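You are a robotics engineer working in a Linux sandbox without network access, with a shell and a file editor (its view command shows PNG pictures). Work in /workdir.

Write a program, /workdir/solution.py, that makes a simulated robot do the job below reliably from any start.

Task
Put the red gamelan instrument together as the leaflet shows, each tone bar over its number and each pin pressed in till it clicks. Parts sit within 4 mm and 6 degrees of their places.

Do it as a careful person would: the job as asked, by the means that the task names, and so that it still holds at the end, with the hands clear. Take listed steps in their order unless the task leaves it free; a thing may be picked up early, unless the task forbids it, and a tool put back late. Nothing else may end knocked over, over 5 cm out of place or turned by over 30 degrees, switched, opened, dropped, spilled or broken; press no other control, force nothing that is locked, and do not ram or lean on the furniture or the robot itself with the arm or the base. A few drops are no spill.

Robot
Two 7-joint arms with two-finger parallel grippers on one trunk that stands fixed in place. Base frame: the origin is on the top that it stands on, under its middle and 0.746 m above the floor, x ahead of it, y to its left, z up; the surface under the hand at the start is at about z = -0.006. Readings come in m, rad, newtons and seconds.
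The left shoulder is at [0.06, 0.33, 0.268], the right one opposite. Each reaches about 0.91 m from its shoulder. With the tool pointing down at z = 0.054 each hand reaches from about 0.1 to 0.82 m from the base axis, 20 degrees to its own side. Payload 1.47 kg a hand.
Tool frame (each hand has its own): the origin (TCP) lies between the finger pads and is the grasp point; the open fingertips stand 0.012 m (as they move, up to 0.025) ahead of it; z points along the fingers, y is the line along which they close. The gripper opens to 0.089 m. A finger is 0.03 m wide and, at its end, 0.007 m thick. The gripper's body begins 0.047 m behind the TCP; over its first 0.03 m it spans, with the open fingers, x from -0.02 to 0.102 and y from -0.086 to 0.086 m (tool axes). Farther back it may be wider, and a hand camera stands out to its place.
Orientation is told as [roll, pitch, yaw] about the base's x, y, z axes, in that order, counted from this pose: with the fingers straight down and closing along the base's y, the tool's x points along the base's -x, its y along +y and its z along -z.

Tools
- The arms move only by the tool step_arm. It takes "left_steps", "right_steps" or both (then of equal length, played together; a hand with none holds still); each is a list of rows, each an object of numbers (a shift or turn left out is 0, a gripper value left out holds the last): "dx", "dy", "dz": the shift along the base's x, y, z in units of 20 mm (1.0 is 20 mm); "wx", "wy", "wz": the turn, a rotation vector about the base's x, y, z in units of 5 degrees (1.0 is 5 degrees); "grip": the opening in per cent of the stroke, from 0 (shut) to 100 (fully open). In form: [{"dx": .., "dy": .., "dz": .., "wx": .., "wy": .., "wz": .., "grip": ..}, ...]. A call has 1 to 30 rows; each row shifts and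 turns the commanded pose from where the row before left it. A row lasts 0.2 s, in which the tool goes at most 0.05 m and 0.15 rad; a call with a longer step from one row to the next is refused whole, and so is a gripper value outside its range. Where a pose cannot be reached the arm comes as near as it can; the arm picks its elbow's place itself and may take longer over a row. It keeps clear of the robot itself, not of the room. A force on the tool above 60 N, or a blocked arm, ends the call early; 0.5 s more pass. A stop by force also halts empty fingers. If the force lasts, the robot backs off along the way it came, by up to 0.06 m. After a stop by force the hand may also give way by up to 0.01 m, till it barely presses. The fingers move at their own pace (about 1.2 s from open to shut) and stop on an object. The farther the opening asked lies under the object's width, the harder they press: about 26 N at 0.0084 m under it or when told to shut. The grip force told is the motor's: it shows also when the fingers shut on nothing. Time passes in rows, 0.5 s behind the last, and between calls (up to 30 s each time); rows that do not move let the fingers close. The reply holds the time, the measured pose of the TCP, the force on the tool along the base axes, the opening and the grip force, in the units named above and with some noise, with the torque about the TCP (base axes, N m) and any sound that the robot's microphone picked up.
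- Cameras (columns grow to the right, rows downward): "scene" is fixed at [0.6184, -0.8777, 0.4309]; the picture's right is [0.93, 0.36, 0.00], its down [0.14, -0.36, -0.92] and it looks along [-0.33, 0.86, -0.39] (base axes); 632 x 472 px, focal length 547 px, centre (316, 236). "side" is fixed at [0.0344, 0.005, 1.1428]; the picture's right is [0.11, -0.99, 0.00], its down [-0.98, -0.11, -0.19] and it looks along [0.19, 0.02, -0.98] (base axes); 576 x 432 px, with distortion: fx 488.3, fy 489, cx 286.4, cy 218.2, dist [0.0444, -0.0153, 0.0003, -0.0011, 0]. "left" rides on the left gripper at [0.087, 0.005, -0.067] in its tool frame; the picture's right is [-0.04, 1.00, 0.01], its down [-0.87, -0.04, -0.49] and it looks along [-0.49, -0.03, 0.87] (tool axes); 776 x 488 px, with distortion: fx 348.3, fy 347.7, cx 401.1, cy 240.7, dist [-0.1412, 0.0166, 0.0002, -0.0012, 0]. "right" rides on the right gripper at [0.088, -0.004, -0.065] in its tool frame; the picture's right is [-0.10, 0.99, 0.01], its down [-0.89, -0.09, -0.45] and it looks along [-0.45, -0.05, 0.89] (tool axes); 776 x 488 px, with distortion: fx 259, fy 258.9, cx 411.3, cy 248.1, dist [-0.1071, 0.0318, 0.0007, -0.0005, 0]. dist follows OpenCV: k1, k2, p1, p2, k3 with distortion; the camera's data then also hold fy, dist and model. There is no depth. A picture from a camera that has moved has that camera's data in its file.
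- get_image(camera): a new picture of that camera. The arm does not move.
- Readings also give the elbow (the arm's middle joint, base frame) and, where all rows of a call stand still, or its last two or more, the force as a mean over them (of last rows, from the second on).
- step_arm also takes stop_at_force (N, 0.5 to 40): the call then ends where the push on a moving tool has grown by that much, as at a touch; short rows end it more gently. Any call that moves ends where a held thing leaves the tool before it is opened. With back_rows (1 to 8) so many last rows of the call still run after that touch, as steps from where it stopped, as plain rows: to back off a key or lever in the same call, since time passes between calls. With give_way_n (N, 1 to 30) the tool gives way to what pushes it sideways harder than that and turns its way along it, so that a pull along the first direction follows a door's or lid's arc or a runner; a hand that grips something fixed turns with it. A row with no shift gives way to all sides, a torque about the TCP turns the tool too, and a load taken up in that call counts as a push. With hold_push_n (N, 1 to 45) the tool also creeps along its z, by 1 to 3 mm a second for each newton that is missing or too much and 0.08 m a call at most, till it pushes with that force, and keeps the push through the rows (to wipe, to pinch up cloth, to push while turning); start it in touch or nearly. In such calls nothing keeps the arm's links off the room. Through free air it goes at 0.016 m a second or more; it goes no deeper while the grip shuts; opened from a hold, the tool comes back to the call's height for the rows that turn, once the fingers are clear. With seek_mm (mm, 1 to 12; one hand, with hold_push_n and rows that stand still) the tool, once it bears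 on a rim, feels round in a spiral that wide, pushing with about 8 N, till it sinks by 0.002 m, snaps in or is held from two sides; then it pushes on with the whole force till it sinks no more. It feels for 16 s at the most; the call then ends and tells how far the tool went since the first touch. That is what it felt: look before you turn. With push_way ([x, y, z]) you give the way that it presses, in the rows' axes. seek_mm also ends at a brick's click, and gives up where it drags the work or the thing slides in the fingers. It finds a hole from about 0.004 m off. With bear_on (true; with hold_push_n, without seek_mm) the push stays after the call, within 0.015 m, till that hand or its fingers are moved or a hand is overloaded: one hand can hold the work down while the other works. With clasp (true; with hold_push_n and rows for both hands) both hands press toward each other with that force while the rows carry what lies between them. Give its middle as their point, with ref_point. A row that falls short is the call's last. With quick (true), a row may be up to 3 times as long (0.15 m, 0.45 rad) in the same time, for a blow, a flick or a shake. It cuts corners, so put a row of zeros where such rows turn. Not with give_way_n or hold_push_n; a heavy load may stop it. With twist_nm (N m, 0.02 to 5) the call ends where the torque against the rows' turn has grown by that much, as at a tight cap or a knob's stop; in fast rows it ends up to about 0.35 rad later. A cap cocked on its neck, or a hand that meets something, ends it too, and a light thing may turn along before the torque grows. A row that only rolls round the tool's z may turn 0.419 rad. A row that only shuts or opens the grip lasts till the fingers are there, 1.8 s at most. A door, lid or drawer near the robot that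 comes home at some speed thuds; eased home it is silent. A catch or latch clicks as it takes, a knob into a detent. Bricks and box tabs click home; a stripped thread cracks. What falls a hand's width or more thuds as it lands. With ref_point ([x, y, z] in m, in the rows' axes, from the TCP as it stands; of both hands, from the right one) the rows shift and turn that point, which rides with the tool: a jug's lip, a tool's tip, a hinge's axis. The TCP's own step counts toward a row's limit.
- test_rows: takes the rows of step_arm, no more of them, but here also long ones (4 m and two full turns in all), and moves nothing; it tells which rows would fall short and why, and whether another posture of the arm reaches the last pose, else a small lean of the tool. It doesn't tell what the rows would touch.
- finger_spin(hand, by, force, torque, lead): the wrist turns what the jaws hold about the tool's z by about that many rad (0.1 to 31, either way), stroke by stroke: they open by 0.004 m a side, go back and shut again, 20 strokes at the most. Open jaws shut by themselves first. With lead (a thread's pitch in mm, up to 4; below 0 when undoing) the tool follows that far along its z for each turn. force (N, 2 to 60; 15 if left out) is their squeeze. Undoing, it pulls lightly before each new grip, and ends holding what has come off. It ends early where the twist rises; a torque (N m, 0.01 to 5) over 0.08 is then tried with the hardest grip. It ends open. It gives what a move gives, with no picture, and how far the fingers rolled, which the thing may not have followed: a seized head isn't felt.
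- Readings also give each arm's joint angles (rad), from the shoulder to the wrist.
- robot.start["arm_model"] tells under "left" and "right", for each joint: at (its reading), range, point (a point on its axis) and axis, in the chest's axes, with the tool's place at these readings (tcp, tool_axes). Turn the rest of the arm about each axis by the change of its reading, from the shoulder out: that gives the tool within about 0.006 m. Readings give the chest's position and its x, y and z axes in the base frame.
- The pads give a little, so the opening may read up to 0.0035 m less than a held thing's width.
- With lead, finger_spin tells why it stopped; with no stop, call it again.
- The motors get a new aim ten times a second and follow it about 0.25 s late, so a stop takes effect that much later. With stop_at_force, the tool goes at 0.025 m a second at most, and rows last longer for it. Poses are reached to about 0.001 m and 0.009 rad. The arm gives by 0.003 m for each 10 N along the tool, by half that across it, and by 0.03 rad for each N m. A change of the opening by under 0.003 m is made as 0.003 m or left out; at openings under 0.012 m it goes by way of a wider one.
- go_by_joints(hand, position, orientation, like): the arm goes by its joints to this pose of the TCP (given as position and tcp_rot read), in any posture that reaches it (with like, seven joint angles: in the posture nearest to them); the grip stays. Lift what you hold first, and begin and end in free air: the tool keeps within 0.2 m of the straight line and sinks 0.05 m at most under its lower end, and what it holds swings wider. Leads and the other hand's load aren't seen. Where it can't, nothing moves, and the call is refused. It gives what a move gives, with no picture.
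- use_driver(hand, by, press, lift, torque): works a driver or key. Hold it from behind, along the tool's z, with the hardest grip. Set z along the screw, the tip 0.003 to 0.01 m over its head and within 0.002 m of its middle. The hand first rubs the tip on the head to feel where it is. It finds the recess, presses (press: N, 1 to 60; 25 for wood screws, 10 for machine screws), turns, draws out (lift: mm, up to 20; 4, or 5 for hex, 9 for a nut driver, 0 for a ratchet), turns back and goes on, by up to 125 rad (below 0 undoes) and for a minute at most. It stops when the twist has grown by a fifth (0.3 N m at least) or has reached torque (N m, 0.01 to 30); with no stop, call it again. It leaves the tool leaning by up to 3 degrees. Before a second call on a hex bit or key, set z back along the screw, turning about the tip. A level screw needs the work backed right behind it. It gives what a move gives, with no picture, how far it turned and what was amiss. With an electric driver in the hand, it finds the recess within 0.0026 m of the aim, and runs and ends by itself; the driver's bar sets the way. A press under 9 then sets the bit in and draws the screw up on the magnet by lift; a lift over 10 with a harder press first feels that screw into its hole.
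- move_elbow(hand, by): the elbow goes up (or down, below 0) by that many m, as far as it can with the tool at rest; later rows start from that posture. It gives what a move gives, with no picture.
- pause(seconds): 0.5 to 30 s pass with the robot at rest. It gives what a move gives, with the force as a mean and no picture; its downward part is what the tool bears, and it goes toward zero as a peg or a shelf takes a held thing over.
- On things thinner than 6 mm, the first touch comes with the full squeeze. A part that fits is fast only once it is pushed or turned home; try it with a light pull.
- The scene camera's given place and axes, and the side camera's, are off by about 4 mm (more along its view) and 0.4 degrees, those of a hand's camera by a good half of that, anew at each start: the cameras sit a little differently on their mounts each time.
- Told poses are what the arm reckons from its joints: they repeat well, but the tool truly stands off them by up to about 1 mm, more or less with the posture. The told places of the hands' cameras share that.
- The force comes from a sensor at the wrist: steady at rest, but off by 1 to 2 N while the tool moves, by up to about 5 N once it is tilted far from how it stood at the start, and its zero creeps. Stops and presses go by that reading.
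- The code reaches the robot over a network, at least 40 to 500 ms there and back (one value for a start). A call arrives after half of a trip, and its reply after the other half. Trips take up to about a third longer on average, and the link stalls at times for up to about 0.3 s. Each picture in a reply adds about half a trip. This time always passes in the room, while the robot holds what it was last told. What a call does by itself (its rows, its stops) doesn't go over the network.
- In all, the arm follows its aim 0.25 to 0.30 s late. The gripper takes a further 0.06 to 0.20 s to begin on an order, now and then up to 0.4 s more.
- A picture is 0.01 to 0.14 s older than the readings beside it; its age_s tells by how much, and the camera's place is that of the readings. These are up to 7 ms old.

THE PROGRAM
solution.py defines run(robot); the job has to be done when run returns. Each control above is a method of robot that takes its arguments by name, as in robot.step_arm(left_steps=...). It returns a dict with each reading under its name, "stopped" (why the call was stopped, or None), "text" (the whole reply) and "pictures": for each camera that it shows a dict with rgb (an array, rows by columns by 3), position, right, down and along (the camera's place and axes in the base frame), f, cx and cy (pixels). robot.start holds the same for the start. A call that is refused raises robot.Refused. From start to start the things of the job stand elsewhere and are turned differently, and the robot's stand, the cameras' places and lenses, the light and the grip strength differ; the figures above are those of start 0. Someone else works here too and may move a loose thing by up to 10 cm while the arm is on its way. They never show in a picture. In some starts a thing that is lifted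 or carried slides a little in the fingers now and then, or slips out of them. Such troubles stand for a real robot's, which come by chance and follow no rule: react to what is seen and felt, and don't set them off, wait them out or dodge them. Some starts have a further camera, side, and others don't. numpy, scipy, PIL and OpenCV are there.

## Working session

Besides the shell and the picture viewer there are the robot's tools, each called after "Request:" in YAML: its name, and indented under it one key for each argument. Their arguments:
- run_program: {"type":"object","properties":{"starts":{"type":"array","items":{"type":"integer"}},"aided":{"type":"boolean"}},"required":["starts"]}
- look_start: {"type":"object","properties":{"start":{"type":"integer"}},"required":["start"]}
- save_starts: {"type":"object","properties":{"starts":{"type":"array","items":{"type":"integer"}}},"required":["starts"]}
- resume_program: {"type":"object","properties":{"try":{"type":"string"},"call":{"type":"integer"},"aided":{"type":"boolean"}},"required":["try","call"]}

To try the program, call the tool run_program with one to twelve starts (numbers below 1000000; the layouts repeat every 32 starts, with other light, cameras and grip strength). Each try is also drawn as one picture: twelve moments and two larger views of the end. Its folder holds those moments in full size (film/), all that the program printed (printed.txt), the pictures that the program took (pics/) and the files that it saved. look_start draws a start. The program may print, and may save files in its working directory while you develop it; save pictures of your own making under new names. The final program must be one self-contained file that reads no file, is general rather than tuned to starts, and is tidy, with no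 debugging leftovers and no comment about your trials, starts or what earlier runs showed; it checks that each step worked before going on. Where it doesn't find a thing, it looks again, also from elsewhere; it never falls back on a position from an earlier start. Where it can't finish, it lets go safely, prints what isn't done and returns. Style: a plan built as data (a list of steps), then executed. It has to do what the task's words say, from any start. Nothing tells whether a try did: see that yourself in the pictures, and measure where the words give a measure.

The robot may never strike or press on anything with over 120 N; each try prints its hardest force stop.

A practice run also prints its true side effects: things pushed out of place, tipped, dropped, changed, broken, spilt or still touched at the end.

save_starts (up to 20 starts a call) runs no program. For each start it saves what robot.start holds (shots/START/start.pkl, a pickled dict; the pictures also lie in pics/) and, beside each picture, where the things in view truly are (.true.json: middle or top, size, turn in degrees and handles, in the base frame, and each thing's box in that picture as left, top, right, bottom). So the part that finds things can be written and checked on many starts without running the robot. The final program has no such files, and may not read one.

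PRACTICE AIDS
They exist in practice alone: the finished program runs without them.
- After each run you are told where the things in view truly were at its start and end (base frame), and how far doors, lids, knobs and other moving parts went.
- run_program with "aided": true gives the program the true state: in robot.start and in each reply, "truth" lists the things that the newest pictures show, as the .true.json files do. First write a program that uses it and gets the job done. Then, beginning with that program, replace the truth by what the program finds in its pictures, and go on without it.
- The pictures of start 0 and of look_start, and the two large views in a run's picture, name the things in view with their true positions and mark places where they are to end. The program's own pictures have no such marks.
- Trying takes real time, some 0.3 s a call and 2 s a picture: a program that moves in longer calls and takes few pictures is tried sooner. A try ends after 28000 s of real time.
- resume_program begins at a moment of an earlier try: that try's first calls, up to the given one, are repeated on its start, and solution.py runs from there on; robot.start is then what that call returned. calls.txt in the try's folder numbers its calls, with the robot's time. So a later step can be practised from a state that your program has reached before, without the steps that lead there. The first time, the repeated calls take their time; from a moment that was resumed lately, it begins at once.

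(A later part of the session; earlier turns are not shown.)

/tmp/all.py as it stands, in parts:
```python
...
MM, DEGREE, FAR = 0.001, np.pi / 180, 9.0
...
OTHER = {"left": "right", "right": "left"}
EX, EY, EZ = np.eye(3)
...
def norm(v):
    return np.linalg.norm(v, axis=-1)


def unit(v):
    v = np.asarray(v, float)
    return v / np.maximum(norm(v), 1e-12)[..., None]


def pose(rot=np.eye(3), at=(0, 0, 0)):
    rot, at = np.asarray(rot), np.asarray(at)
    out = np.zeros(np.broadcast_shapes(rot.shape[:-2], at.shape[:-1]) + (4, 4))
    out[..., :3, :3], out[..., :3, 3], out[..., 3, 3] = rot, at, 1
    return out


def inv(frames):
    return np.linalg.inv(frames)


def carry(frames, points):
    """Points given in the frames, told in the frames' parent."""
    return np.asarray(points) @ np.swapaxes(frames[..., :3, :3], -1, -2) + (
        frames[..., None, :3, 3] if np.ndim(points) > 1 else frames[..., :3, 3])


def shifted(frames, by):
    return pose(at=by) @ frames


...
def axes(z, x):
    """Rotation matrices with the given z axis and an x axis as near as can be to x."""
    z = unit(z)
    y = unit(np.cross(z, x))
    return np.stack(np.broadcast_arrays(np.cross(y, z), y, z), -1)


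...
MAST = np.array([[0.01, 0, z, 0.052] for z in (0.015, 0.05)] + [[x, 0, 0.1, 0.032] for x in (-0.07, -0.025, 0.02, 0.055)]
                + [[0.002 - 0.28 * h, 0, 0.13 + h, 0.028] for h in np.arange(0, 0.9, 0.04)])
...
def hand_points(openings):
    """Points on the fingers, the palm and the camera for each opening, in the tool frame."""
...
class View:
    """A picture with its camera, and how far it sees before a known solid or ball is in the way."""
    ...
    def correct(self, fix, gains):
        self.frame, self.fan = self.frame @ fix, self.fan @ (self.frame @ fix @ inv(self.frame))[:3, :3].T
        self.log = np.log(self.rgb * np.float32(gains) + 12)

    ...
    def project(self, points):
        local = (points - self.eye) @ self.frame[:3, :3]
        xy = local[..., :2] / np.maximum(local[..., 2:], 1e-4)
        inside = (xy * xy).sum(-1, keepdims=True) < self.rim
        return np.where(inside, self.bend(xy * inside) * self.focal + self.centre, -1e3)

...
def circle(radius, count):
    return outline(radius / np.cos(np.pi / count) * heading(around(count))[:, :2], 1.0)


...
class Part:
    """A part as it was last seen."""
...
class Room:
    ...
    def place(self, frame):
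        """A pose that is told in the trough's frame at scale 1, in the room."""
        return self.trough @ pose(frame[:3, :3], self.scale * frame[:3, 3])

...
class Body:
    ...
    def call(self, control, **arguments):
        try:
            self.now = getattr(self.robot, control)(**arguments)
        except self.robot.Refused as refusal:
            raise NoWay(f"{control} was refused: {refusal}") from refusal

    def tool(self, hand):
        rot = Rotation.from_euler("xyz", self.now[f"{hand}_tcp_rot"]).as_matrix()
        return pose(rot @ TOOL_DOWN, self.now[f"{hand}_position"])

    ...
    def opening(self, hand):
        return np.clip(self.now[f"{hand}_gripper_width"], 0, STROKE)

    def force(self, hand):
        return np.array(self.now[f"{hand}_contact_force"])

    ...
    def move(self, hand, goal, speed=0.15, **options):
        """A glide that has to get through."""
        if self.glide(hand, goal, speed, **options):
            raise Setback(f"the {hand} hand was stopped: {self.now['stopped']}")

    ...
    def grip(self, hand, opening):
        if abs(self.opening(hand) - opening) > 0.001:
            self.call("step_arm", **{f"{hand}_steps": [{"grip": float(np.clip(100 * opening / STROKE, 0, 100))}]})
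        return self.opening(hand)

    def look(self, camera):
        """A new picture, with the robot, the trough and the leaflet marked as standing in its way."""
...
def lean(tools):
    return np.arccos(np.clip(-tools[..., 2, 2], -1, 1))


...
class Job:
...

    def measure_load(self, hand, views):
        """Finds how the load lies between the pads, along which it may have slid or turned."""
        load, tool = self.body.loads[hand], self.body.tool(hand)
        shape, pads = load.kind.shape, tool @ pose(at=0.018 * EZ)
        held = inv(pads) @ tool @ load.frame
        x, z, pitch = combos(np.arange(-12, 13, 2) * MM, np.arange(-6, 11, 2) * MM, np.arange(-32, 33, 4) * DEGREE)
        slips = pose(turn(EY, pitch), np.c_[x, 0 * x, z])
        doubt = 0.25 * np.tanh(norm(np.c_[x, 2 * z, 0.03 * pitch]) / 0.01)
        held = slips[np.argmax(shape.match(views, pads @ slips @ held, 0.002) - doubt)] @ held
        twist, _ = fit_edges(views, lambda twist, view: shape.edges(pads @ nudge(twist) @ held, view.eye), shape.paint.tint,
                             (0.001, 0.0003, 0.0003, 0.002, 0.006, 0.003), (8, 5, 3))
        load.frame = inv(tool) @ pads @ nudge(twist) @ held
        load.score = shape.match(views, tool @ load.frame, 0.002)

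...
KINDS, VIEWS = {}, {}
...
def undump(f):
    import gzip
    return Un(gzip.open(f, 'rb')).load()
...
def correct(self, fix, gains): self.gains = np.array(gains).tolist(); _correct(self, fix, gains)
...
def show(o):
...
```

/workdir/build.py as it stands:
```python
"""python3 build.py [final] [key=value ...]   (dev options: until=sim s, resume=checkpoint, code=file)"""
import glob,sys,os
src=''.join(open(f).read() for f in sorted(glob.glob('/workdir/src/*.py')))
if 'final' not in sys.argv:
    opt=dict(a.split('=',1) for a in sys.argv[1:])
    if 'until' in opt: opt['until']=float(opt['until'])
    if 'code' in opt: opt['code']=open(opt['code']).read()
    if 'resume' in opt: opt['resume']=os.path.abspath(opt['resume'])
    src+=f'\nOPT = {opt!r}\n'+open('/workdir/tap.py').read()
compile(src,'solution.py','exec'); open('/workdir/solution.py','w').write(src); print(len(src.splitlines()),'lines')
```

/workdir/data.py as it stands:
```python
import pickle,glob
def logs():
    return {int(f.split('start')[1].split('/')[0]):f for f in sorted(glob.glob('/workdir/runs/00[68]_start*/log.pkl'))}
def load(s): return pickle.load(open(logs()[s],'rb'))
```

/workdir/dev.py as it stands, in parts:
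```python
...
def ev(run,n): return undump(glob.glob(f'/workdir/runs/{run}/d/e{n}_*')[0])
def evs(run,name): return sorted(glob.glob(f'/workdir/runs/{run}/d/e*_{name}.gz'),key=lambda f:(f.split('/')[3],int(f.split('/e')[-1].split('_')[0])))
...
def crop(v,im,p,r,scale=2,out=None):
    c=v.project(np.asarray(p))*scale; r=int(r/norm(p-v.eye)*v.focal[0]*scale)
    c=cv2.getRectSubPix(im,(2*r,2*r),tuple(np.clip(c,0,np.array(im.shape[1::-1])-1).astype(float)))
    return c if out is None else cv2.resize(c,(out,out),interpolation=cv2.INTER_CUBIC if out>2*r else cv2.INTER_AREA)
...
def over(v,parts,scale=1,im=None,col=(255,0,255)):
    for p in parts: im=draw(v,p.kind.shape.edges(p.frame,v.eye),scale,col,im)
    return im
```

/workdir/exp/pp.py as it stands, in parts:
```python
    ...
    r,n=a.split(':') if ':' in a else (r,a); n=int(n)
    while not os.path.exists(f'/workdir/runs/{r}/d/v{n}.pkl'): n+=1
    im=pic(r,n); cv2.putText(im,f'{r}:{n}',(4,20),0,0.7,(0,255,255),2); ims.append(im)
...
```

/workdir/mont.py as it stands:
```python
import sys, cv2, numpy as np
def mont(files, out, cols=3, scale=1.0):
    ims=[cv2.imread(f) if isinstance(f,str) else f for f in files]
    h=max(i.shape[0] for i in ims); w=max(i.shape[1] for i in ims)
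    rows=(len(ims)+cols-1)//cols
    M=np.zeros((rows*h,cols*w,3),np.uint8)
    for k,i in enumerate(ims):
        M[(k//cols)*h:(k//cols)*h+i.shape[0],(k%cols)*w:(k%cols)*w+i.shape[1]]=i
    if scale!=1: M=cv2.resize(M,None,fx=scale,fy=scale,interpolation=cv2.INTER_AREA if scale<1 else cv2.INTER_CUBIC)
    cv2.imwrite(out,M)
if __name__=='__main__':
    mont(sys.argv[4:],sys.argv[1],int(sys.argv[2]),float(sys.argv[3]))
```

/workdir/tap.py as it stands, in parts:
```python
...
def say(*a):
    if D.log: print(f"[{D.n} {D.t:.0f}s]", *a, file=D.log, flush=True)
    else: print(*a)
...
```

View /workdir/v/a.png

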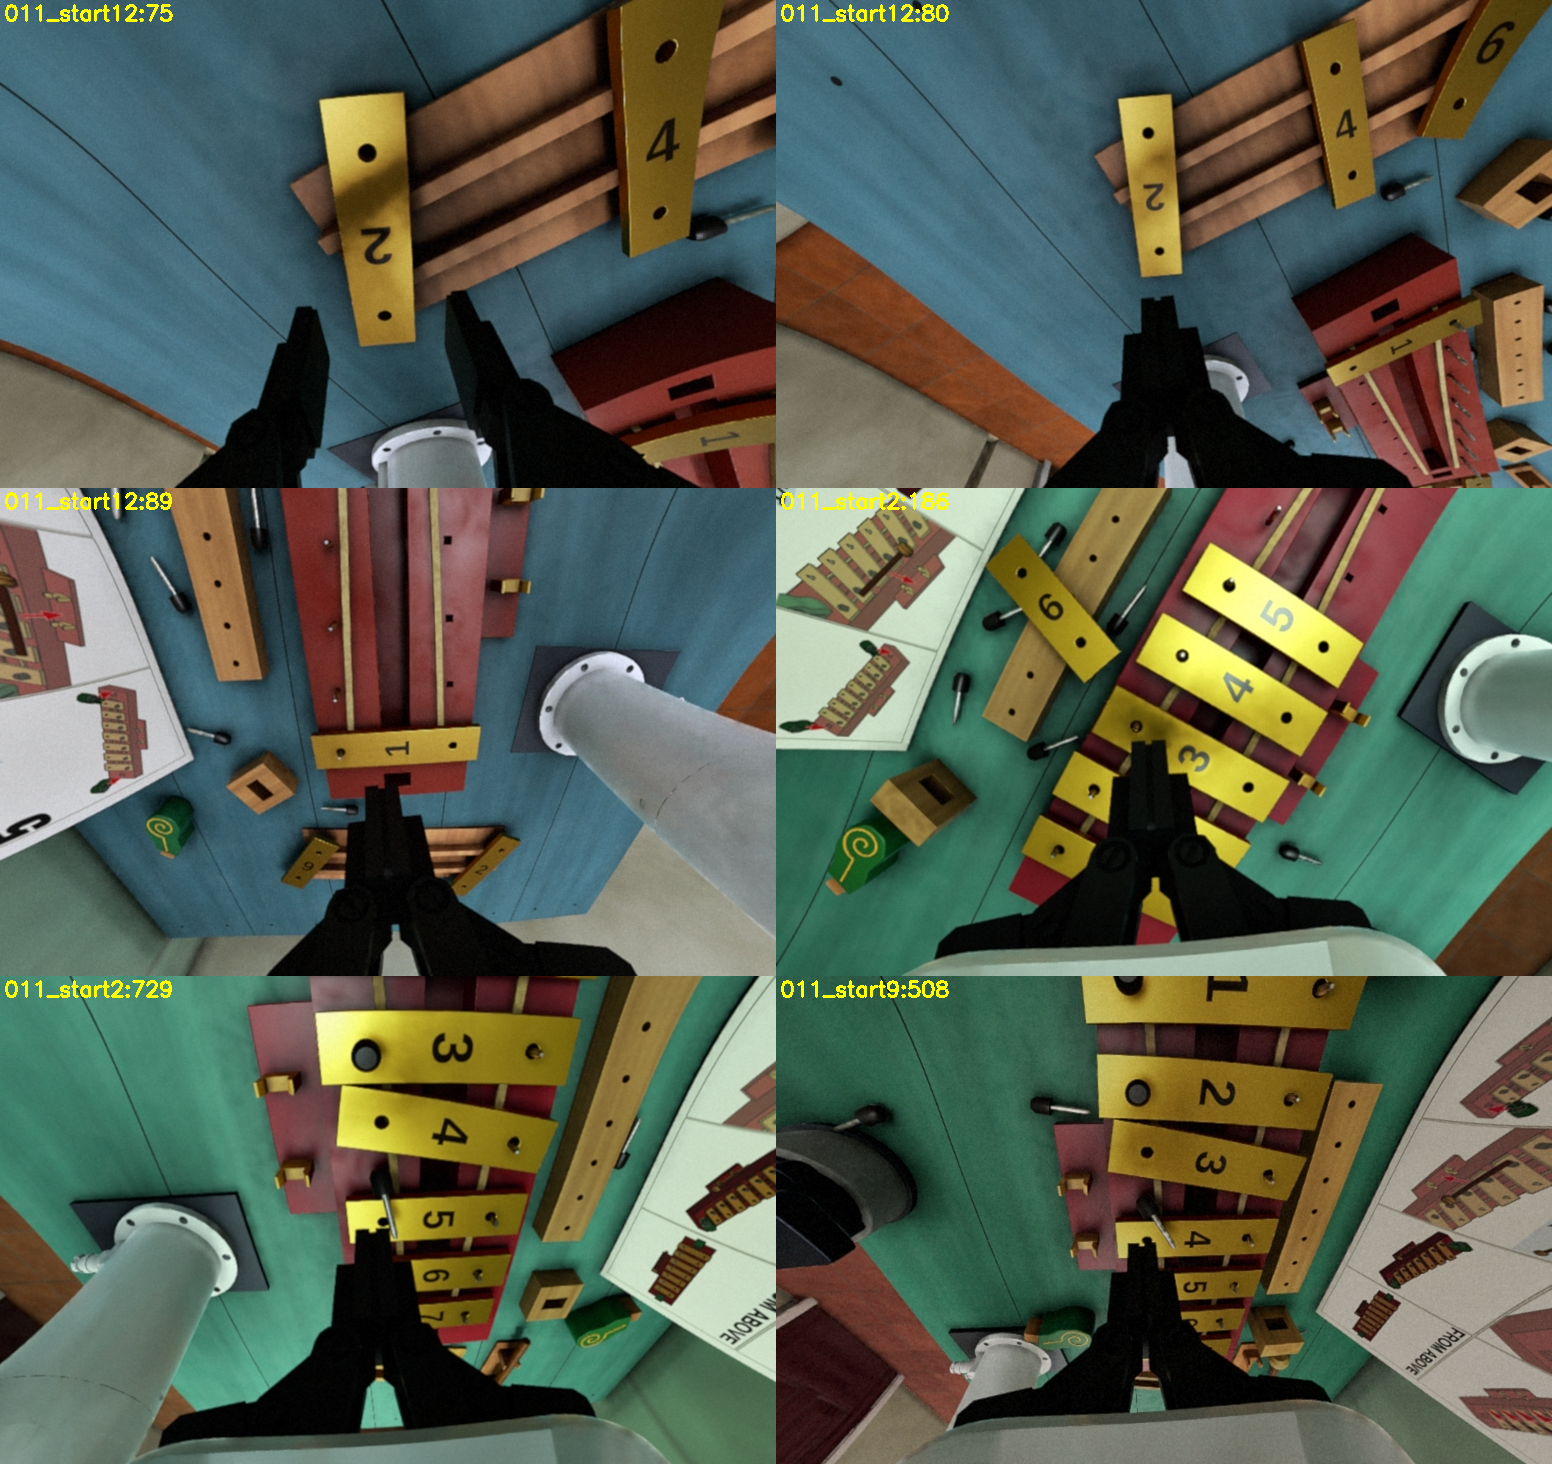

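```bash
cd /workdir && cat > exp/c1.py <<'EOF'
b=job.body; h='left'
seat=job.room.place(plan[7].seat); say('seat',seat[:3,3]*1e3,'trough',job.room.trough[:3,3]*1e3,job.room.scale)
b.grip(h,0)
T=pose(axes(-EZ,b.tool(h)[:3,0]),[*seat[:2,3],0.118])
b.move(h,T); b.move(h,T)
def row(s,w=np.zeros(3)): return dict(zip(("dx","dy","dz","wx","wy","wz"),np.r_[s/0.02,w/(5*DEGREE)].tolist()))
tot=np.zeros(6)
for i in range(30):
    c=b.tool(h); e=(T[:3,3]-c[:3,3])*[1,1,0]; w=Rotation.from_matrix(T[:3,:3]@c[:3,:3].T).as_rotvec(); F=b.force(h)
    s=e*0.7+F*[1,1,0]*0.0002-0.002*EZ; tot+=np.r_[s,0.7*w]
    b.call('step_arm',left_steps=[row(s,0.7*w),{},{}]); say(np.degrees(w),tot*1e3,np.array(b.now['left_moment'])*100)
    if b.force(h)[2]>54 or b.now['stopped']: break
b.call('step_arm',left_steps=[row(-tot[:3]/5,-tot[3:]/5)]*5)
b.move(h,shifted(T,0.03*EZ)); b.look(h); say([t['centre'] for t in D.truth if 'pin' in t['name']])
EOF
python3 build.py resume=runs/011_start9/d/e86_insert.gz code=exp/c1.py; sed -i 's/exec(OPT\[.code.\], G, dict(job=job, c=c, plan=build_plan(job.room.scale), robot=tap))/exec(OPT["code"], dict(G, job=job, c=c, plan=build_plan(job.room.scale), robot=tap))/' tap.py; python3 build.py resume=runs/011_start9/d/e86_insert.gz code=exp/c1.py; python3 -c "
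import json;print(json.load(open('start0/pics/000_scene.true.json'))[:1])" 2>&1 | cut -c1-400; head -c 500 shots/0/pics/*scene.true.json
```

```text
1724 lines
1724 lines
Traceback (most recent call last):
  File "<string>", line 2, in <module>
    import json;print(json.load(open('start0/pics/000_scene.true.json'))[:1])
                                ~~~~^^^^^^^^^^^^^^^^^^^^^^^^^^^^^^^^^^^
FileNotFoundError: [Errno 2] No such file or directory: 'start0/pics/000_scene.true.json'
{"time_s": 0.0, "things": [{"name": "saron trough", "centre": [0.297, 0.015, 0.035], "size": [0.519, 0.212, 0.083], "yaw": -89.0, "tilt": 0, "foot_top_z": [-0.006, 0.077], "box": [241, 185, 413, 336]}, {"name": "tone bar", "centre": [0.277, -0.403, 0.019], "size": [0.04, 0.17, 0.008], "yaw": 180.0, "tilt": 0, "foot_top_z": [0.015, 0.023], "box": [145, 325, 247, 413]}, {"name": "tone bar", "centre": [0.152, 0.414, 0.017], "size": [0.04, 0.162, 0.008], "yaw": 179.0, "tilt": 0, "foot_top_z": [0.012
```

Request:
resume_program:
  try: "011_start9"
  call: 351
  aided: true

```text
start 9: the program ran to its end; ended at 803 s after 29 calls; force stops 0; side effects: none; picture: runs/012_start9/film.png
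truly, at the start (base frame, m): saron trough middle [0.324, -0.058, 0.033], turned -94.0 degrees; tone bar middle [0.327, 0.293, 0.017], turned 167.0 degrees; tone bar middle [0.283, -0.446, 0.017], turned -24.0 degrees; tone bar middle [0.376, -0.46, 0.017], turned -24.0 degrees; tone bar middle [0.39, 0.301, 0.017], turned 164.0 degrees; tone bar middle [0.231, -0.418, 0.017], turned 160.0 degrees; tone bar middle [0.208, 0.339, 0.017], turned 168.0 degrees; tone bar middle [0.274, 0.314, 0.017], turned 169.0 degrees; end scroll middle [0.503, 0.157, 0.049], turned -75.0 degrees; end scroll middle [0.166, -0.243, 0.013], turned 74.0 degrees; wooden mallet middle [0.532, -0.471, 0.006], turned 96.0 degrees; bar pin middle [0.447, -0.142, 0.0], turned -18.0 degrees; bar pin middle [0.537, -0.246, 0.0], turned -109.0 degrees; bar pin middle [0.542, -0.339, 0.0], turned 16.0 degrees; bar pin middle [0.537, -0.133, 0.0], turned 68.0 degrees; bar pin middle [0.523, -0.21, 0.0], turned 84.0 degrees
truly, at the end (base frame, m): saron trough middle [0.324, -0.058, 0.033], turned -94.0 degrees; tone bar middle [0.36, 0.122, 0.058], turned -93.0 degrees; tone bar middle [0.358, 0.062, 0.058], turned -93.0 degrees; tone bar middle [0.355, 0.0, 0.058], turned -93.0 degrees; tone bar middle [0.348, -0.06, 0.058], turned -94.0 degrees; tone bar middle [0.347, -0.122, 0.058], turned -94.0 degrees; tone bar middle [0.342, -0.181, 0.058], turned -93.0 degrees; tone bar middle [0.337, -0.241, 0.058], turned -93.0 degrees; end scroll middle [0.503, 0.157, 0.049], turned -75.0 degrees; end scroll middle [0.166, -0.243, 0.013], turned 74.0 degrees; wooden mallet middle [0.532, -0.471, 0.006], turned 96.0 degrees; bar pin middle [0.447, -0.142, 0.0], turned -18.0 degrees; bar pin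 middle [0.183, 0.021, 0.0], turned -174.0 degrees; bar pin middle [0.542, -0.339, 0.0], turned 16.0 degrees; bar pin middle [0.537, -0.133, 0.0], turned 68.0 degrees; bar pin middle [0.304, 0.125, 0.055], turned -6.0 degrees
real 784 cpu 2 sim 803 calls 372 MB 420
```

```bash
cd /workdir && ./lg 012_start9 0 1000 | grep -v "^\S* \S* \[" ; ./lg 012_start9 366 369 | grep "^\S* \S* \["
```

```text
[0 0s] /workdir/runs/012_start9
[344 762s] r pa seconds=0.5 p [215.8 -485.3 559.5] F [0.6 -0.6 -0.6] w 14.8 
[344 762s] seat [304.7 124.7 70.1] trough [349.9 -60.4 49.2] 1.0458422108206904
[345 764s] l st [0 0 0] p [303.9 122. 116.6] F [1.1 0. -0.9] w 0.0 
[346 765s] l st [0.8 2.7 1.4] p [304.8 124.3 117.9] F [0.6 -0.1 -0.8] w 0.0 
[347 766s] l st [-0.1 0.4 0.1] p [305. 124.4 118. ] F [0.5 -0.2 -0.8] w 0.0 
[348 768s] l st [-0.1 0.1 -2. ] p [304.2 125.5 115.4] F [0.9 -0.2 -0.9] w 0.0 
[349 769s] l st [0.5 -0.6 -2. ] p [304.7 124.6 114. ] F [0.9 0. -0.9] w 0.0 
[350 771s] l st [0.2 0. -2. ] p [305.2 124.5 112.7] F [0.9 -0.6 1.1] w 0.0 
[351 772s] l st [-0.2 -0. -2. ] p [305.5 124.3 112.6] F [0.9 0.1 4.1] w 0.0 
[352 774s] l st [-0.4 0.3 -2. ] p [305.8 124.2 111.9] F [0.1 0.9 7.4] w 0.0 
[353 775s] l st [-0.8 0.5 -2. ] p [305.4 124.3 110.9] F [0.5 1.5 9.8] w 0.0 
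[354 777s] l st [-0.4 0.6 -2. ] p [305.4 124.2 110.5] F [0.3 1.2 12.6] w 0.0 
[355 778s] l st [-0.5 0.6 -2. ] p [305. 125.1 106.4] F [1. 1. 9.3] w 0.0 {'heard': 'snap'}
[356 780s] l st [-0. -0.1 -2. ] p [304.7 125.3 105.6] F [0.8 2.4 12. ] w 0.0 
[357 781s] l st [0.1 0. -2. ] p [305.6 125. 105.6] F [-0.6 2.2 16. ] w 0.0 
[358 783s] l st [-0.8 0.2 -2. ] p [305.8 124.2 105.2] F [0.2 1.4 17.3] w 0.0 
[359 784s] l st [-0.8 0.6 -2. ] p [306. 124.6 105.1] F [-0.5 1.8 20.8] w 0.0 
[360 786s] l st [-1. 0.4 -2. ] p [305.8 124.1 105. ] F [1.6 2.7 24.1] w 0.0 
[361 787s] l st [-0.5 0.9 -2. ] p [305.9 124.2 105. ] F [1.1 0.9 27.3] w 0.0 
[362 789s] l st [-0.6 0.5 -2. ] p [306.3 124.2 104.9] F [-0.5 2.2 32. ] w 0.0 
[363 790s] l st [-1.2 0.8 -2. ] p [306.1 124.1 104.8] F [1.4 2.8 35.1] w 0.0 
[364 792s] l st [-0.7 1. -2. ] p [306.2 124.6 104.7] F [1. 1.1 38.1] w 0.0 
[365 794s] l st [-0.9 0.3 -2. ] p [306.1 124.3 104.7] F [0.6 2.4 42.5] w 0.0 
[366 795s] l st [-0.9 0.7 -2. ] p [305.9 124.2 104.6] F [0. 0.9 44. ] w 0.0 
[367 796s] l st [-0.9 0.5 -2. ] p [305.9 124.1 104.6] F [1. 1.2 47.4] w 0.0 
[368 798s] l st [-0.7 0.6 -2. ] p [305.8 124.1 104.6] F [1.7 1.2 50.8] w 0.0 
[369 800s] l st [-0.5 0.6 -2. ] p [305.9 123.8 104.5] F [0.2 2.6 55.5] w 0.0 
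[370 802s] l st [11.1 -8.5 44. ] p [304.3 125. 117.8] F [0.6 -0.1 -0.8] w 0.0 
[371 803s] l st [0.4 -0.3 30.2] p [304.3 124.6 148.5] F [0.7 0. -0.8] w 0.0 
[366 795s] [0.3 -0. 0.1] [-9.1 6.7 -38. 19.6 26.2 3.5] [11. 12. 0.]
[367 796s] [0.3 0.2 0.1] [-9.9 7.2 -40. 23.3 28.2 4.9] [9. 12. 0.]
[368 798s] [0. 0. -0.] [-10.6 7.9 -42. 23.3 28.2 4.9] [13. 11. 2.]
[369 800s] [0.1 0.2 -0.1] [-11.1 8.5 -44. 24.8 30.9 3.5] [15. 15. 2.]
```

```bash
cd /workdir && ./lg 011_start9 262 268 130; ./lg 011_start9 281 296 130;  ./lg 011_start9 305 313 130; for r in 9 2; do grep -B1 '!! pick_up\|cannot get' <(grep -v '   \. \|park\|!! carry.*\(longer\|hold\|slip\)' runs/011_start$r/log.txt) | grep -v '^--' | sed 's/  */ /g' | cut -c1-150; done
```

```text
[262 560s] l st [0 0 0] p [309.3 124.8 123.7] F [0.4 -0.7 -0.4] w 15.7 
[262 560s] >> set_down e66 left
[263 562s] l st [0. 0. 84.1] p [308.6 125.6 207.9] F [0.7 -0.8 -0.5] w 15.7 
[264 563s] l go p [159. 100. 207.] F [0.3 -0.7 -0.5] w 15.7 
[265 571s] l st [1. 0. -157.4] sf=3 p [160. 99.9 53.4] F [0.8 -0.1 0. ] w 15.7 STOP30}
[266 572s] l st [0 0 0] p [160. 99.9 53.3] F [0.7 -0.2 -0.7] w 25.2 
[267 574s] l st [0. 0. 30.] sf=20 p [159.6 100.5 83.3] F [0.6 -0.3 -0.6] w 25.2 
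[268 576s] l st [0. 0. 98.] p [159.9 100.2 181.8] F [0.5 -0.4 -0.7] w 25.2 
[268 576s] >> carry_out e67 press in the pin of tone bar 1
[281 600s] r st [0. 0. 14.9] p [477.4 -315.9 188.8] F [-0.2 -0.3 -0.3] w 14.8 
[282 604s] r go p [540.4 -252.6 181.8] F [-0.1 -0.5 0. ] w 14.8 
[283 606s] r st [0 0 0] p [540.2 -252.7 181.9] F [0. -0.8 0. ] w 64.1 
[284 612s] r st [0.3 -0.1 -116.2] sf=6.0 p [540.5 -253.1 66.3] F [0.4 -0.7 0.4] w 64.1 
[286 616s] r st [0.9 3.7 -50.5] sf=4 p [542.3 -249.7 15.6] F [0.1 -0.1 0.8] w 64.1 
[287 618s] r st [0 0 0] p [542.3 -249.5 17.1] F [-0.3 -1.3 3.6] w 52.5 
[288 620s] r st [0. 0. 30.] sf=40 p [541.5 -249.1 46.1] F [0. -0.6 -0.4] w 52.5 
[289 622s] r st [0. 0. 135.2] p [540.9 -249.7 180.4] F [0.4 -0.7 -0.4] w 52.5 
[289 622s] >> set_down e74 right
[290 625s] l go p [215.4 486.1 560.7] F [0.4 -0.3 -0.6] w 25.2 
[290 625s] park left -> (0.1s)
[291 627s] r go p [139.8 -50.4 181.8] F [0.6 -0.4 0. ] w 52.5 
[292 635s] r st [0.2 0.4 -164. ] sf=3 p [140.1 -50.5 17.2] F [0.5 -0.5 0. ] w 52.5 STOP30}
[293 637s] r st [0 0 0] p [140.1 -50.3 17.2] F [0.1 -0.5 0. ] w 62.1 
[294 639s] r st [0. 0. 30.] sf=20 p [139.7 -49.9 46.9] F [0. -0.2 -0.1] w 62.1 
[295 641s] r st [0. 0. 134.4] p [140.1 -50.1 182.4] F [-0.5 -0.2 -0.2] w 62.1 
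[296 643s] r go p [299.6 -221.3 269.8] F [0.4 -0.8 -0.1] w 62.1 
[305 658s] r go p [215.5 -485.9 559.8] F [0.1 -0.5 0. ] w 62.1 
[305 658s] park right -> (0.1s)
[306 661s] l go p [135. -55.1 182.2] F [0.5 -1. -0.4] w 25.2 
[307 662s] l st [0 0 0] p [135.2 -55.3 182.1] F [0.7 -0.6 -0.4] w 17.1 
[308 668s] l st [0.2 0.5 -107.5] sf=6.0 p [135.8 -54.7 73.7] F [0.5 -0.6 -0.7] w 17.1 
[310 671s] l st [0.3 -4.5 -48.8] sf=4 p [135.5 -59.4 24.6] F [0.6 -0.5 -0.5] w 17.1 
[311 673s] l st [0 0 0] p [135.5 -59.3 24.7] F [0.6 -0.6 -0.5] w 0.0 
[312 674s] l st [-0. 1.8 19.9] sf=20 p [135.4 -58.8 45. ] F [0.1 -0.3 -0.7] w 0.0 
[312 674s] !! pick_up e77 the fingers did not get hold of the pin
[312 674s] !! carry_out e67 the fingers did not get hold of the pin
[313 676s] l st [0. 0. 136.3] p [135.4 -58.2 181.5] F [0.2 -0.7 -0.8] w 0.0 
[313 676s] >> carry_out e78 press in the pin of tone bar 1
[304 655s] >> pick_up e77 <pin [135.3 -48.8 2.7] 0.89> Way(1.4 left use 1 c 0.1 w 5 o 17)
[312 674s] !! pick_up e77 the fingers did not get hold of the pin
[463 983s] choose e114 <pin [44. 55.8 -0.8] 0.91> -> Way(1000.0 None ) (0.8s)
[463 983s] !! carry_out e112 the fingers cannot get at the pin
[514 1085s] >> pick_up e130 <pin [ 435. -117.3 54.6] 0.40> Way(2.3 right use 0 c 0.0 w 15 o 27)
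[519 1099s] !! pick_up e130 the pin is no longer where it was
[527 1110s] >> pick_up e138 <pin [ 438. -113.2 55.8] 0.37> Way(3.5 right use 0 c 0.0 w 16 o 22)
[532 1125s] !! pick_up e138 the pin is no longer where it was
[540 1136s] >> pick_up e145 <pin [ 434.7 -115.5 61.9] 0.43> Way(2.2 right use 0 c 0.0 w 15 o 27)
[545 1151s] !! pick_up e145 the pin is no longer where it was
[553 1161s] >> pick_up e153 <pin [ 436.3 -119.8 62.1] 0.38> Way(2.1 right use 0 c 0.0 w 15 o 27)
[557 1176s] !! pick_up e153 the pin is no longer where it was
[565 1188s] >> pick_up e161 <pin [ 436.6 -118.2 66.5] 0.39> Way(1.7 right use 0 c 0.0 w 15 o 27)
[572 1211s] !! pick_up e161 the fingers did not get hold of the pin
[579 1220s] >> pick_up e168 <pin [ 435.2 -132.4 21.3] 0.38> Way(12.8 right use 2 c 1.2 w 9 o 15)
[584 1236s] !! pick_up e168 the pin is no longer where it was
[591 1246s] >> pick_up e176 <pin [ 436.8 -121.1 53.8] 0.40> Way(3.6 right use 0 c 0.0 w 15 o 27)
[596 1262s] !! pick_up e176 the pin is no longer where it was
[334 616s] >> pick_up e85 <pin [ 502.6 -226.7 -0.7] 0.93> Way(6.8 right use 2 c 0.5 w 15 o 21)
[341 633s] !! pick_up e85 the fingers did not get hold of the pin
[348 643s] >> pick_up e90 <pin [ 487.1 -121.2 22.9] 0.36> Way(1.9 left use 0 c 0.0 w 15 o 27)
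[355 662s] !! pick_up e90 the pin is no longer where it was
[483 919s] >> pick_up e119 <pin [125.6 30.5 -0.2] 0.81> Way(4.7 right use 2 c 0.5 w 15 o 27)
[487 929s] !! pick_up e119 the pin is no longer where it was
[595 1128s] >> pick_up e150 <pin [409.9 132.4 0.5] 0.90> Way(1.6 left use 1 c 0.4 w 5 o 17)
[603 1145s] !! pick_up e150 the pin slipped out of the fingers
[610 1152s] >> pick_up e154 <pin [402.5 127.5 2.9] 0.85> Way(2.0 left use 1 c 0.5 w 5 o 17)
[617 1168s] !! pick_up e154 the fingers did not get hold of the pin
[736 1376s] choose e181 <pin [ 5.9 294. 15.5] 0.50> -> Way(1000.0 None ) (0.1s)
[736 1376s] !! carry_out e179 the fingers cannot get at the pin
[742 1383s] choose e184 <pin [126. 31. -0.4] 0.74> -> Way(1000.0 None ) (0.6s)
[742 1383s] !! carry_out e182 the fingers cannot get at the pin
[750 1395s] >> pick_up e189 <pin [ 490.7 -213.1 27.4] 0.40> Way(4.9 right use 2 c 0.3 w 15 o 27)
[758 1413s] !! pick_up e189 the fingers did not get hold of the pin
[765 1422s] >> pick_up e194 <pin [ 503. -227.1 -1. ] 0.94> Way(9.7 left use 2 c 2.5 w 34 o 46)
[775 1447s] !! pick_up e194 the fingers did not get hold of the pin
[782 1454s] choose e199 <pin [747.5 6.2 58.7] 0.36> -> Way(1000.0 None ) (0.1s)
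[782 1454s] !! carry_out e195 the fingers cannot get at the pin
[789 1465s] choose e202 <pin [ 387.3 -273.9 19.6] 0.41> -> Way(1000.0 None ) (0.1s)
[789 1465s] !! carry_out e200 the fingers cannot get at the pin
[802 1486s] >> pick_up e212 <pin [392.4 -78.7 26.8] 0.42> Way(9.6 left use 2 c 0.8 w 12 o 18)
[807 1499s] !! pick_up e212 the pin is no longer where it was
```

```bash
cd /workdir && cat > exp/pk.py <<'EOF'
# pk.py run:e ... : pick_up events: close view with planned fingers, pre-grasp picture, next picture
from dev import *
ims=[]
for a in sys.argv[1:]:
    r,e=a.split(':') if ':' in a else (r,a); c=ev(r,e); job=c['job']; part,way,cl=c['args'][:3]; T=part.frame@way.grasp['tool']
    tr=[(np.array(t['centre'])*1e3,t['yaw']) for t in (c['truth'] or []) if norm(np.array(t['centre'])-part.centre)<0.02]
    print(a,show(part),'true',tr,'table',round(job.room.table_z*1e3,1),'sc',round(job.room.scale,3),'axis',part.frame[:3,1],'lean',np.degrees(lean(T)).round(),'tcp',T[:3,3]*1e3)
    P=carry(T,hand_points(np.array([way.opening]))[0]); P=P[P[:,2]<P[:,2].min()+0.008]
    for v in part.views[:3]:
        im=over(v,[part],4)
        for p in (v.project(P)+.5)*4: cv2.circle(im,tuple(p.astype(int)),1,(0,255,255),-1)
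        im=crop(v,im,part.centre,max(0.05,1.3*part.kind.shape.radius),4,300); cv2.putText(im,a,(4,14),0,0.5,(0,255,255)); ims.append(im)
    while len(ims)%4!=3: ims.append(im*0)
    n=c['n']+1
    while not os.path.exists(f'/workdir/runs/{r}/d/v{n}.pkl'): n+=1
    v=raw_view(r,n,job); ims.append(crop(v,over(v,[part],4),part.centre,max(0.05,1.3*part.kind.shape.radius),4,300))
mont(ims,'v/a.png',4)
EOF
cat >> dev.py <<'EOF'
def raw_view(run,n,job):
    cam,p=pickle.load(open(f'/workdir/runs/{run}/d/v{n}.pkl','rb')); p['rgb']=cv2.imdecode(p['rgb'],1); v=View(cam,p,[],MAST[:1]); v.raw=p['rgb']
    if cam in job.room.camera_fixes: v.correct(*job.room.camera_fixes[cam])
    return v
EOF
./py exp/pk.py 011_start2:85 119 150 154 194; ./lg 011_start2 338 341 110;./lg 011_start2 600 603 110; ./lg 011_start2 614 617 110; ./lg 011_start2 772 775 110
```

```text
011_start2:85 <pin [ 502.581 -226.68    -0.734] 0.93> true [(array([ 503., -226.,    1.]), 82.0)] table -5.9 sc 0.998 axis [-0.116 -0.972  0.205] lean 12.0 tcp [ 501.269 -237.674   23.125]
119 <pin [125.648  30.465  -0.194] 0.81> true [(array([125.,  31.,   1.]), 67.0)] table -5.9 sc 0.998 axis [ 0.925 -0.379 -0.018] lean 1.0 tcp [140.543  24.359  20.607]
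150 <pin [409.877 132.391   0.491] 0.90> true [(array([409., 131.,   1.]), 107.0)] table -5.9 sc 0.998 axis [ 0.956  0.292 -0.038] lean 2.0 tcp [398.922 129.049  21.162]
154 <pin [402.491 127.515   2.934] 0.85> true [(array([402., 126.,   1.]), 108.0)] table -5.9 sc 0.998 axis [ 0.947  0.299 -0.121] lean 5.0 tcp [374.232 118.59   25.007]
194 <pin [ 502.951 -227.096   -0.982] 0.94> true [(array([ 503., -226.,    1.]), 82.0)] table -5.9 sc 0.998 axis [-0.12  -0.951  0.285] lean 22.0 tcp [ 508.714 -231.673   28.179]
[338 629s] r st [-0.2 1. -106.3] sf=6.0 p [501.7 -227.4 71.7] F [-0.2 0.3 -0.4] w 20.9 
[340 632s] r st [0.2 -10.2 -48.8] sf=4 p [502.7 -236. 37. ] F [0.2 0.1 1.2] w 20.9 STOP9}
[341 633s] r st [0.4 4. 19.6] sf=20 p [502.7 -231.4 56.6] F [0.3 -0.1 -0.5] w 20.9 
[341 633s] !! pick_up e85 the fingers did not get hold of the pin
[341 633s] !! carry_out e82 the fingers did not get hold of the pin
[601 1142s] l st [-1.4 -0.8 -51.7] sf=4 p [399.1 129.1 20.7] F [0.5 -0.1 0. ] w 17.1 
[602 1143s] l st [0 0 0] p [399.2 128.7 20.4] F [0.5 -0.2 -0.2] w 4.9 
[603 1145s] l st [0. 0. 30.] sf=40 p [400.2 129. 50.8] F [0.5 -0.1 -0.4] w 0.0 {'stopped': 'stopped in row 6 (
[603 1145s] !! pick_up e150 the pin slipped out of the fingers
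[603 1145s] !! carry_out e141 the pin slipped out of the fingers
[615 1165s] l st [4.2 1.4 -50.1] sf=4 p [374.7 117.9 24.5] F [0.4 -0.3 -0.1] w 16.7 
[616 1166s] l st [0 0 0] p [374.7 117.8 24.6] F [0.3 -0.3 0. ] w 0.0 
[617 1168s] l st [-1.7 -0.5 19.9] sf=20 p [372.5 118.2 44.2] F [0.3 -0.2 -0.5] w 0.0 
[617 1168s] !! pick_up e154 the fingers did not get hold of the pin
[617 1168s] !! carry_out e151 the fingers did not get hold of the pin
[773 1444s] l st [10.5 -15.3 -46.8] sf=4 p [508.7 -231.4 27.9] F [0.5 -0.9 0. ] w 46.0 
[774 1446s] l st [0 0 0] p [510.2 -233.1 35.2] F [-0.5 -0.2 7.2] w 0.0 
[775 1447s] l st [-4.2 6.2 18.6] sf=20 p [505.2 -226.1 44.4] F [0.5 -0.7 0.2] w 0.0 {'stopped': 'stopped in ro
[775 1447s] !! pick_up e194 the fingers did not get hold of the pin
[775 1447s] !! carry_out e190 the fingers did not get hold of the pin
```

View /workdir/v/a.png

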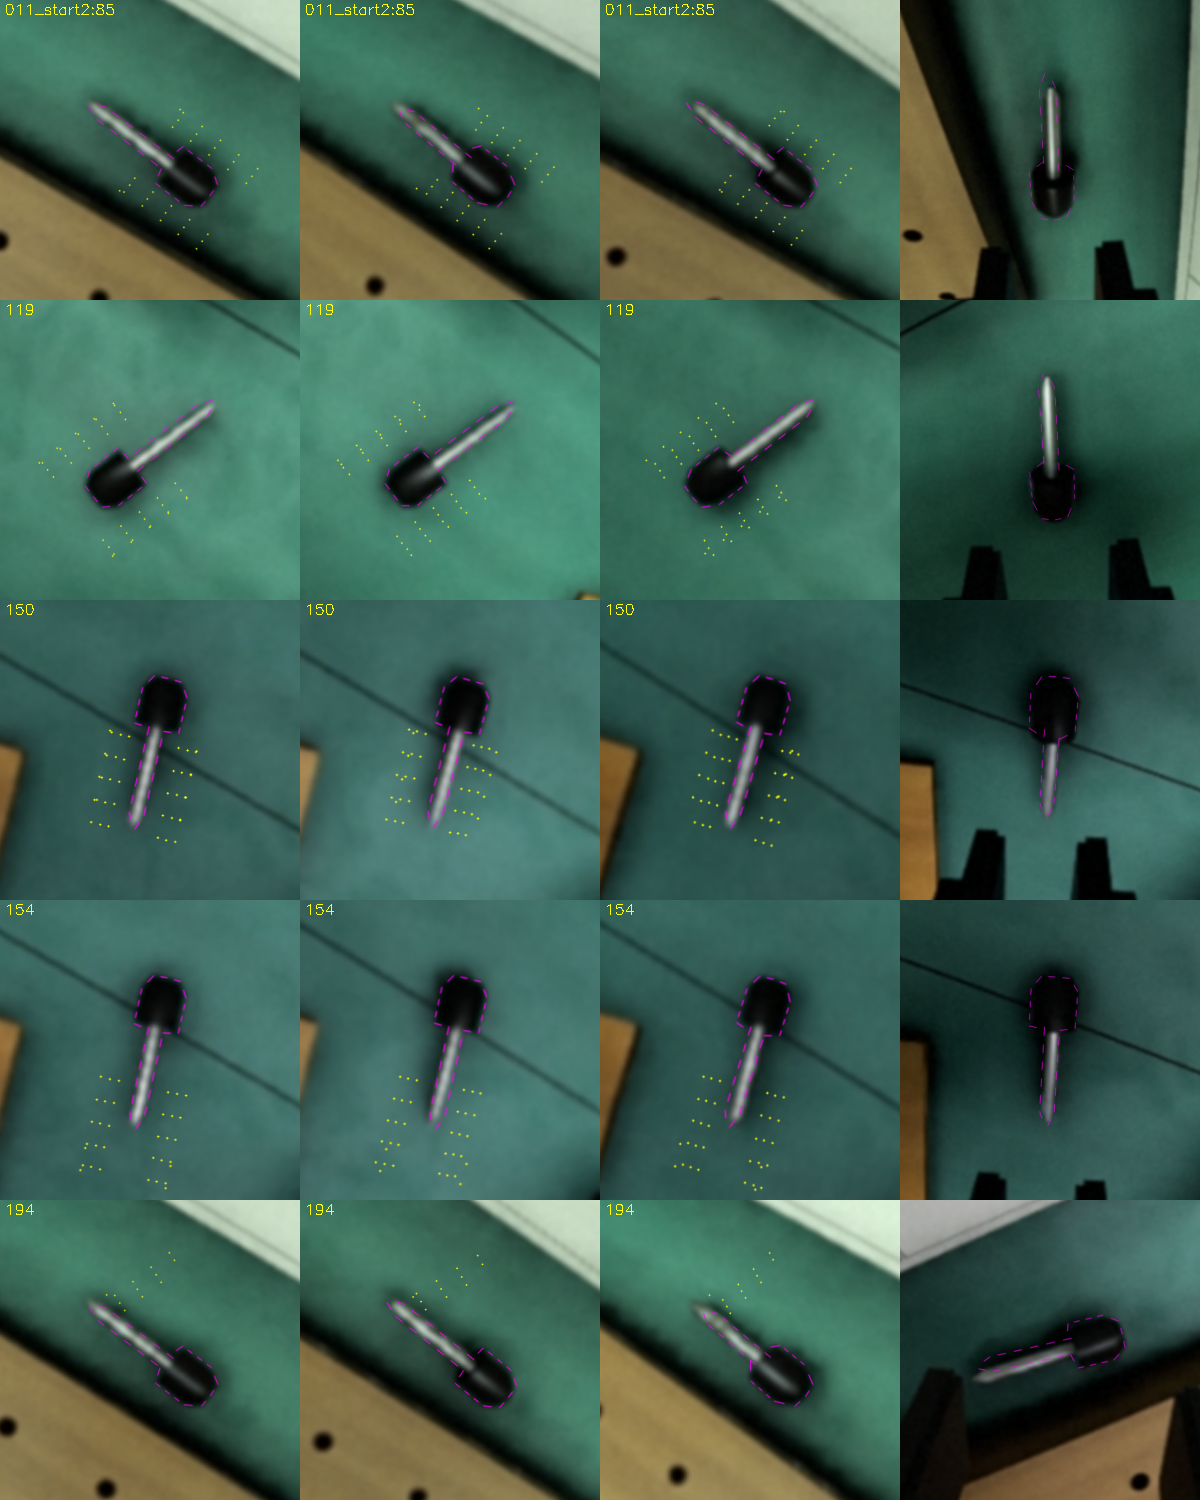

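```bash
cd /workdir && cat > /tmp/a.py <<'EOF'
from dev import *
ims=[]
for r,e in (('011_start9',85),):
    c=ev(r,e); job=c['job']; b=job.body
    for v in c['args'][1]:
        im=cv2.resize(np.ascontiguousarray((255*(v.rgb[...,::-1]/255)**0.5).astype(np.uint8)),None,fx=6,fy=6,interpolation=cv2.INTER_CUBIC)
        for p in (v.project(carry(b.tool(v.camera),hand_points(np.array([b.opening(v.camera)]))[0][104:130]))+.5)*6: cv2.circle(im,tuple(p.astype(int)),3,(0,255,255),-1)
        ims.append(crop(v,im,carry(b.tool(v.camera),[.015,0,0.005]),0.04,6,400))
mont(ims,'/tmp/f.png',2); ims=[]
for f in evs('011_start*','measure_load'):
    c=undump(f); h,V=c['args']; job=c['job']; b=job.body; r=f.split('/')[3]; e=int(f.split('/e')[-1].split('_')[0])
    if len(V)<2 or glob.glob(f'/workdir/runs/{r}/d/e{e-1}_hand*'): continue
    c0=ev(r,e-1); b0=c0['job'].body; Tg=b0.tool(OTHER[h]); c1=ev(r,e-3); fr=Tg@c1['job'].body.loads[OTHER[h]].frame
    Tt=b.tool(h); L=inv(Tt)@fr; d=unit(L[:3,1]*[1,0,1]); L2=pose(axes(d,EX)[:,[1,2,0]],L[:3,3]*[1,0,1]); print(r,e,L[:3,3]*1e3,L[:3,1])
    for v in sorted(V,key=lambda v:v.camera!=h):
        p=Part(b.loads[h].kind,Tt@L2); im=crop(v,over(v,[p],5),carry(p.frame,-0.022*EY),0.028,5,200); cv2.putText(im,f'{e}',(4,14),0,0.5,(0,255,255)); ims.append(im)
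    VIEWS.clear()
mont(ims,'/tmp/g.png',6); a,g=cv2.imread('/tmp/f.png'),cv2.imread('/tmp/g.png'); cv2.imwrite('v/a.png',np.concatenate([np.pad(a,((0,0),(0,400),(0,0))),g]))
EOF
./py /tmp/a.py; ./lg 011_start2 495 507 130 | grep -v "go p\|park"
```

```text
011_start2 77 [ 0.498 -0.006 18.437] [ 0.001  0.004 -1.   ]
011_start2 98 [-0.561  2.521 18.034] [ 0.     0.201 -0.98 ]
011_start2 138 [-0.273 -0.054 15.655] [ 0.003 -0.073 -0.997]
011_start2 162 [ 0.212  1.256 17.377] [-0.001  0.004 -1.   ]
011_start2 176 [-0.633  0.402 20.473] [ 0.002  0.004 -1.   ]
011_start9 61 [-0.508  2.921 19.846] [-0.002  0.208 -0.978]
011_start9 85 [ 0.481 -2.307 15.623] [-0.001 -0.069 -0.998]
011_start9 95 [-0.742 -0.379 17.567] [-0.002  0.005 -1.   ]
011_start9 109 [ 0.719 -2.081 20.608] [-0.002 -0.065 -0.998]
011_start9 122 [ 1.166  0.413 15.688] [-0.004 -0.002 -1.   ]
[495 943s] r st [0. 0. 17.9] p [411.6 -326. 178.3] F [1.8 -0.2 0.5] w 27.0 
[499 952s] l st [0 0 0] p [414.4 -215.6 178.1] F [0.3 -0.1 -0.2] w 61.6 
[500 957s] l st [0. 0. -107.4] sf=6.0 p [414.5 -215.5 70.1] F [0.4 0. -0.1] w 61.6 
[502 960s] l st [-0.1 -0.3 -49.4] sf=4 p [414.5 -216.2 21.2] F [0.4 0. -0.1] w 61.6 
[503 962s] l st [0 0 0] p [414.4 -216.1 21.3] F [0.4 -0.1 0.1] w 50.2 
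[504 964s] l st [0. 0. 30.] sf=40 p [414. -215.6 51.1] F [0.4 -0.1 -0.5] w 50.2 
[505 966s] l st [0. 0. 126.8] p [414. -215.2 176.8] F [0.2 -0.1 -1. ] w 50.2 
[505 966s] >> set_down e126 left
[507 972s] l st [0. -0.6 -155. ] sf=3 p [419.6 99.6 95.9] F [0.2 -0.3 -0.3] w 0.4 {'stopped': 'stopped in row 16 (left hand): the 
[507 972s] !! set_down e126 the pin slipped out of the fingers
[507 972s] !! carry_out e120 the pin slipped out of the fingers
```

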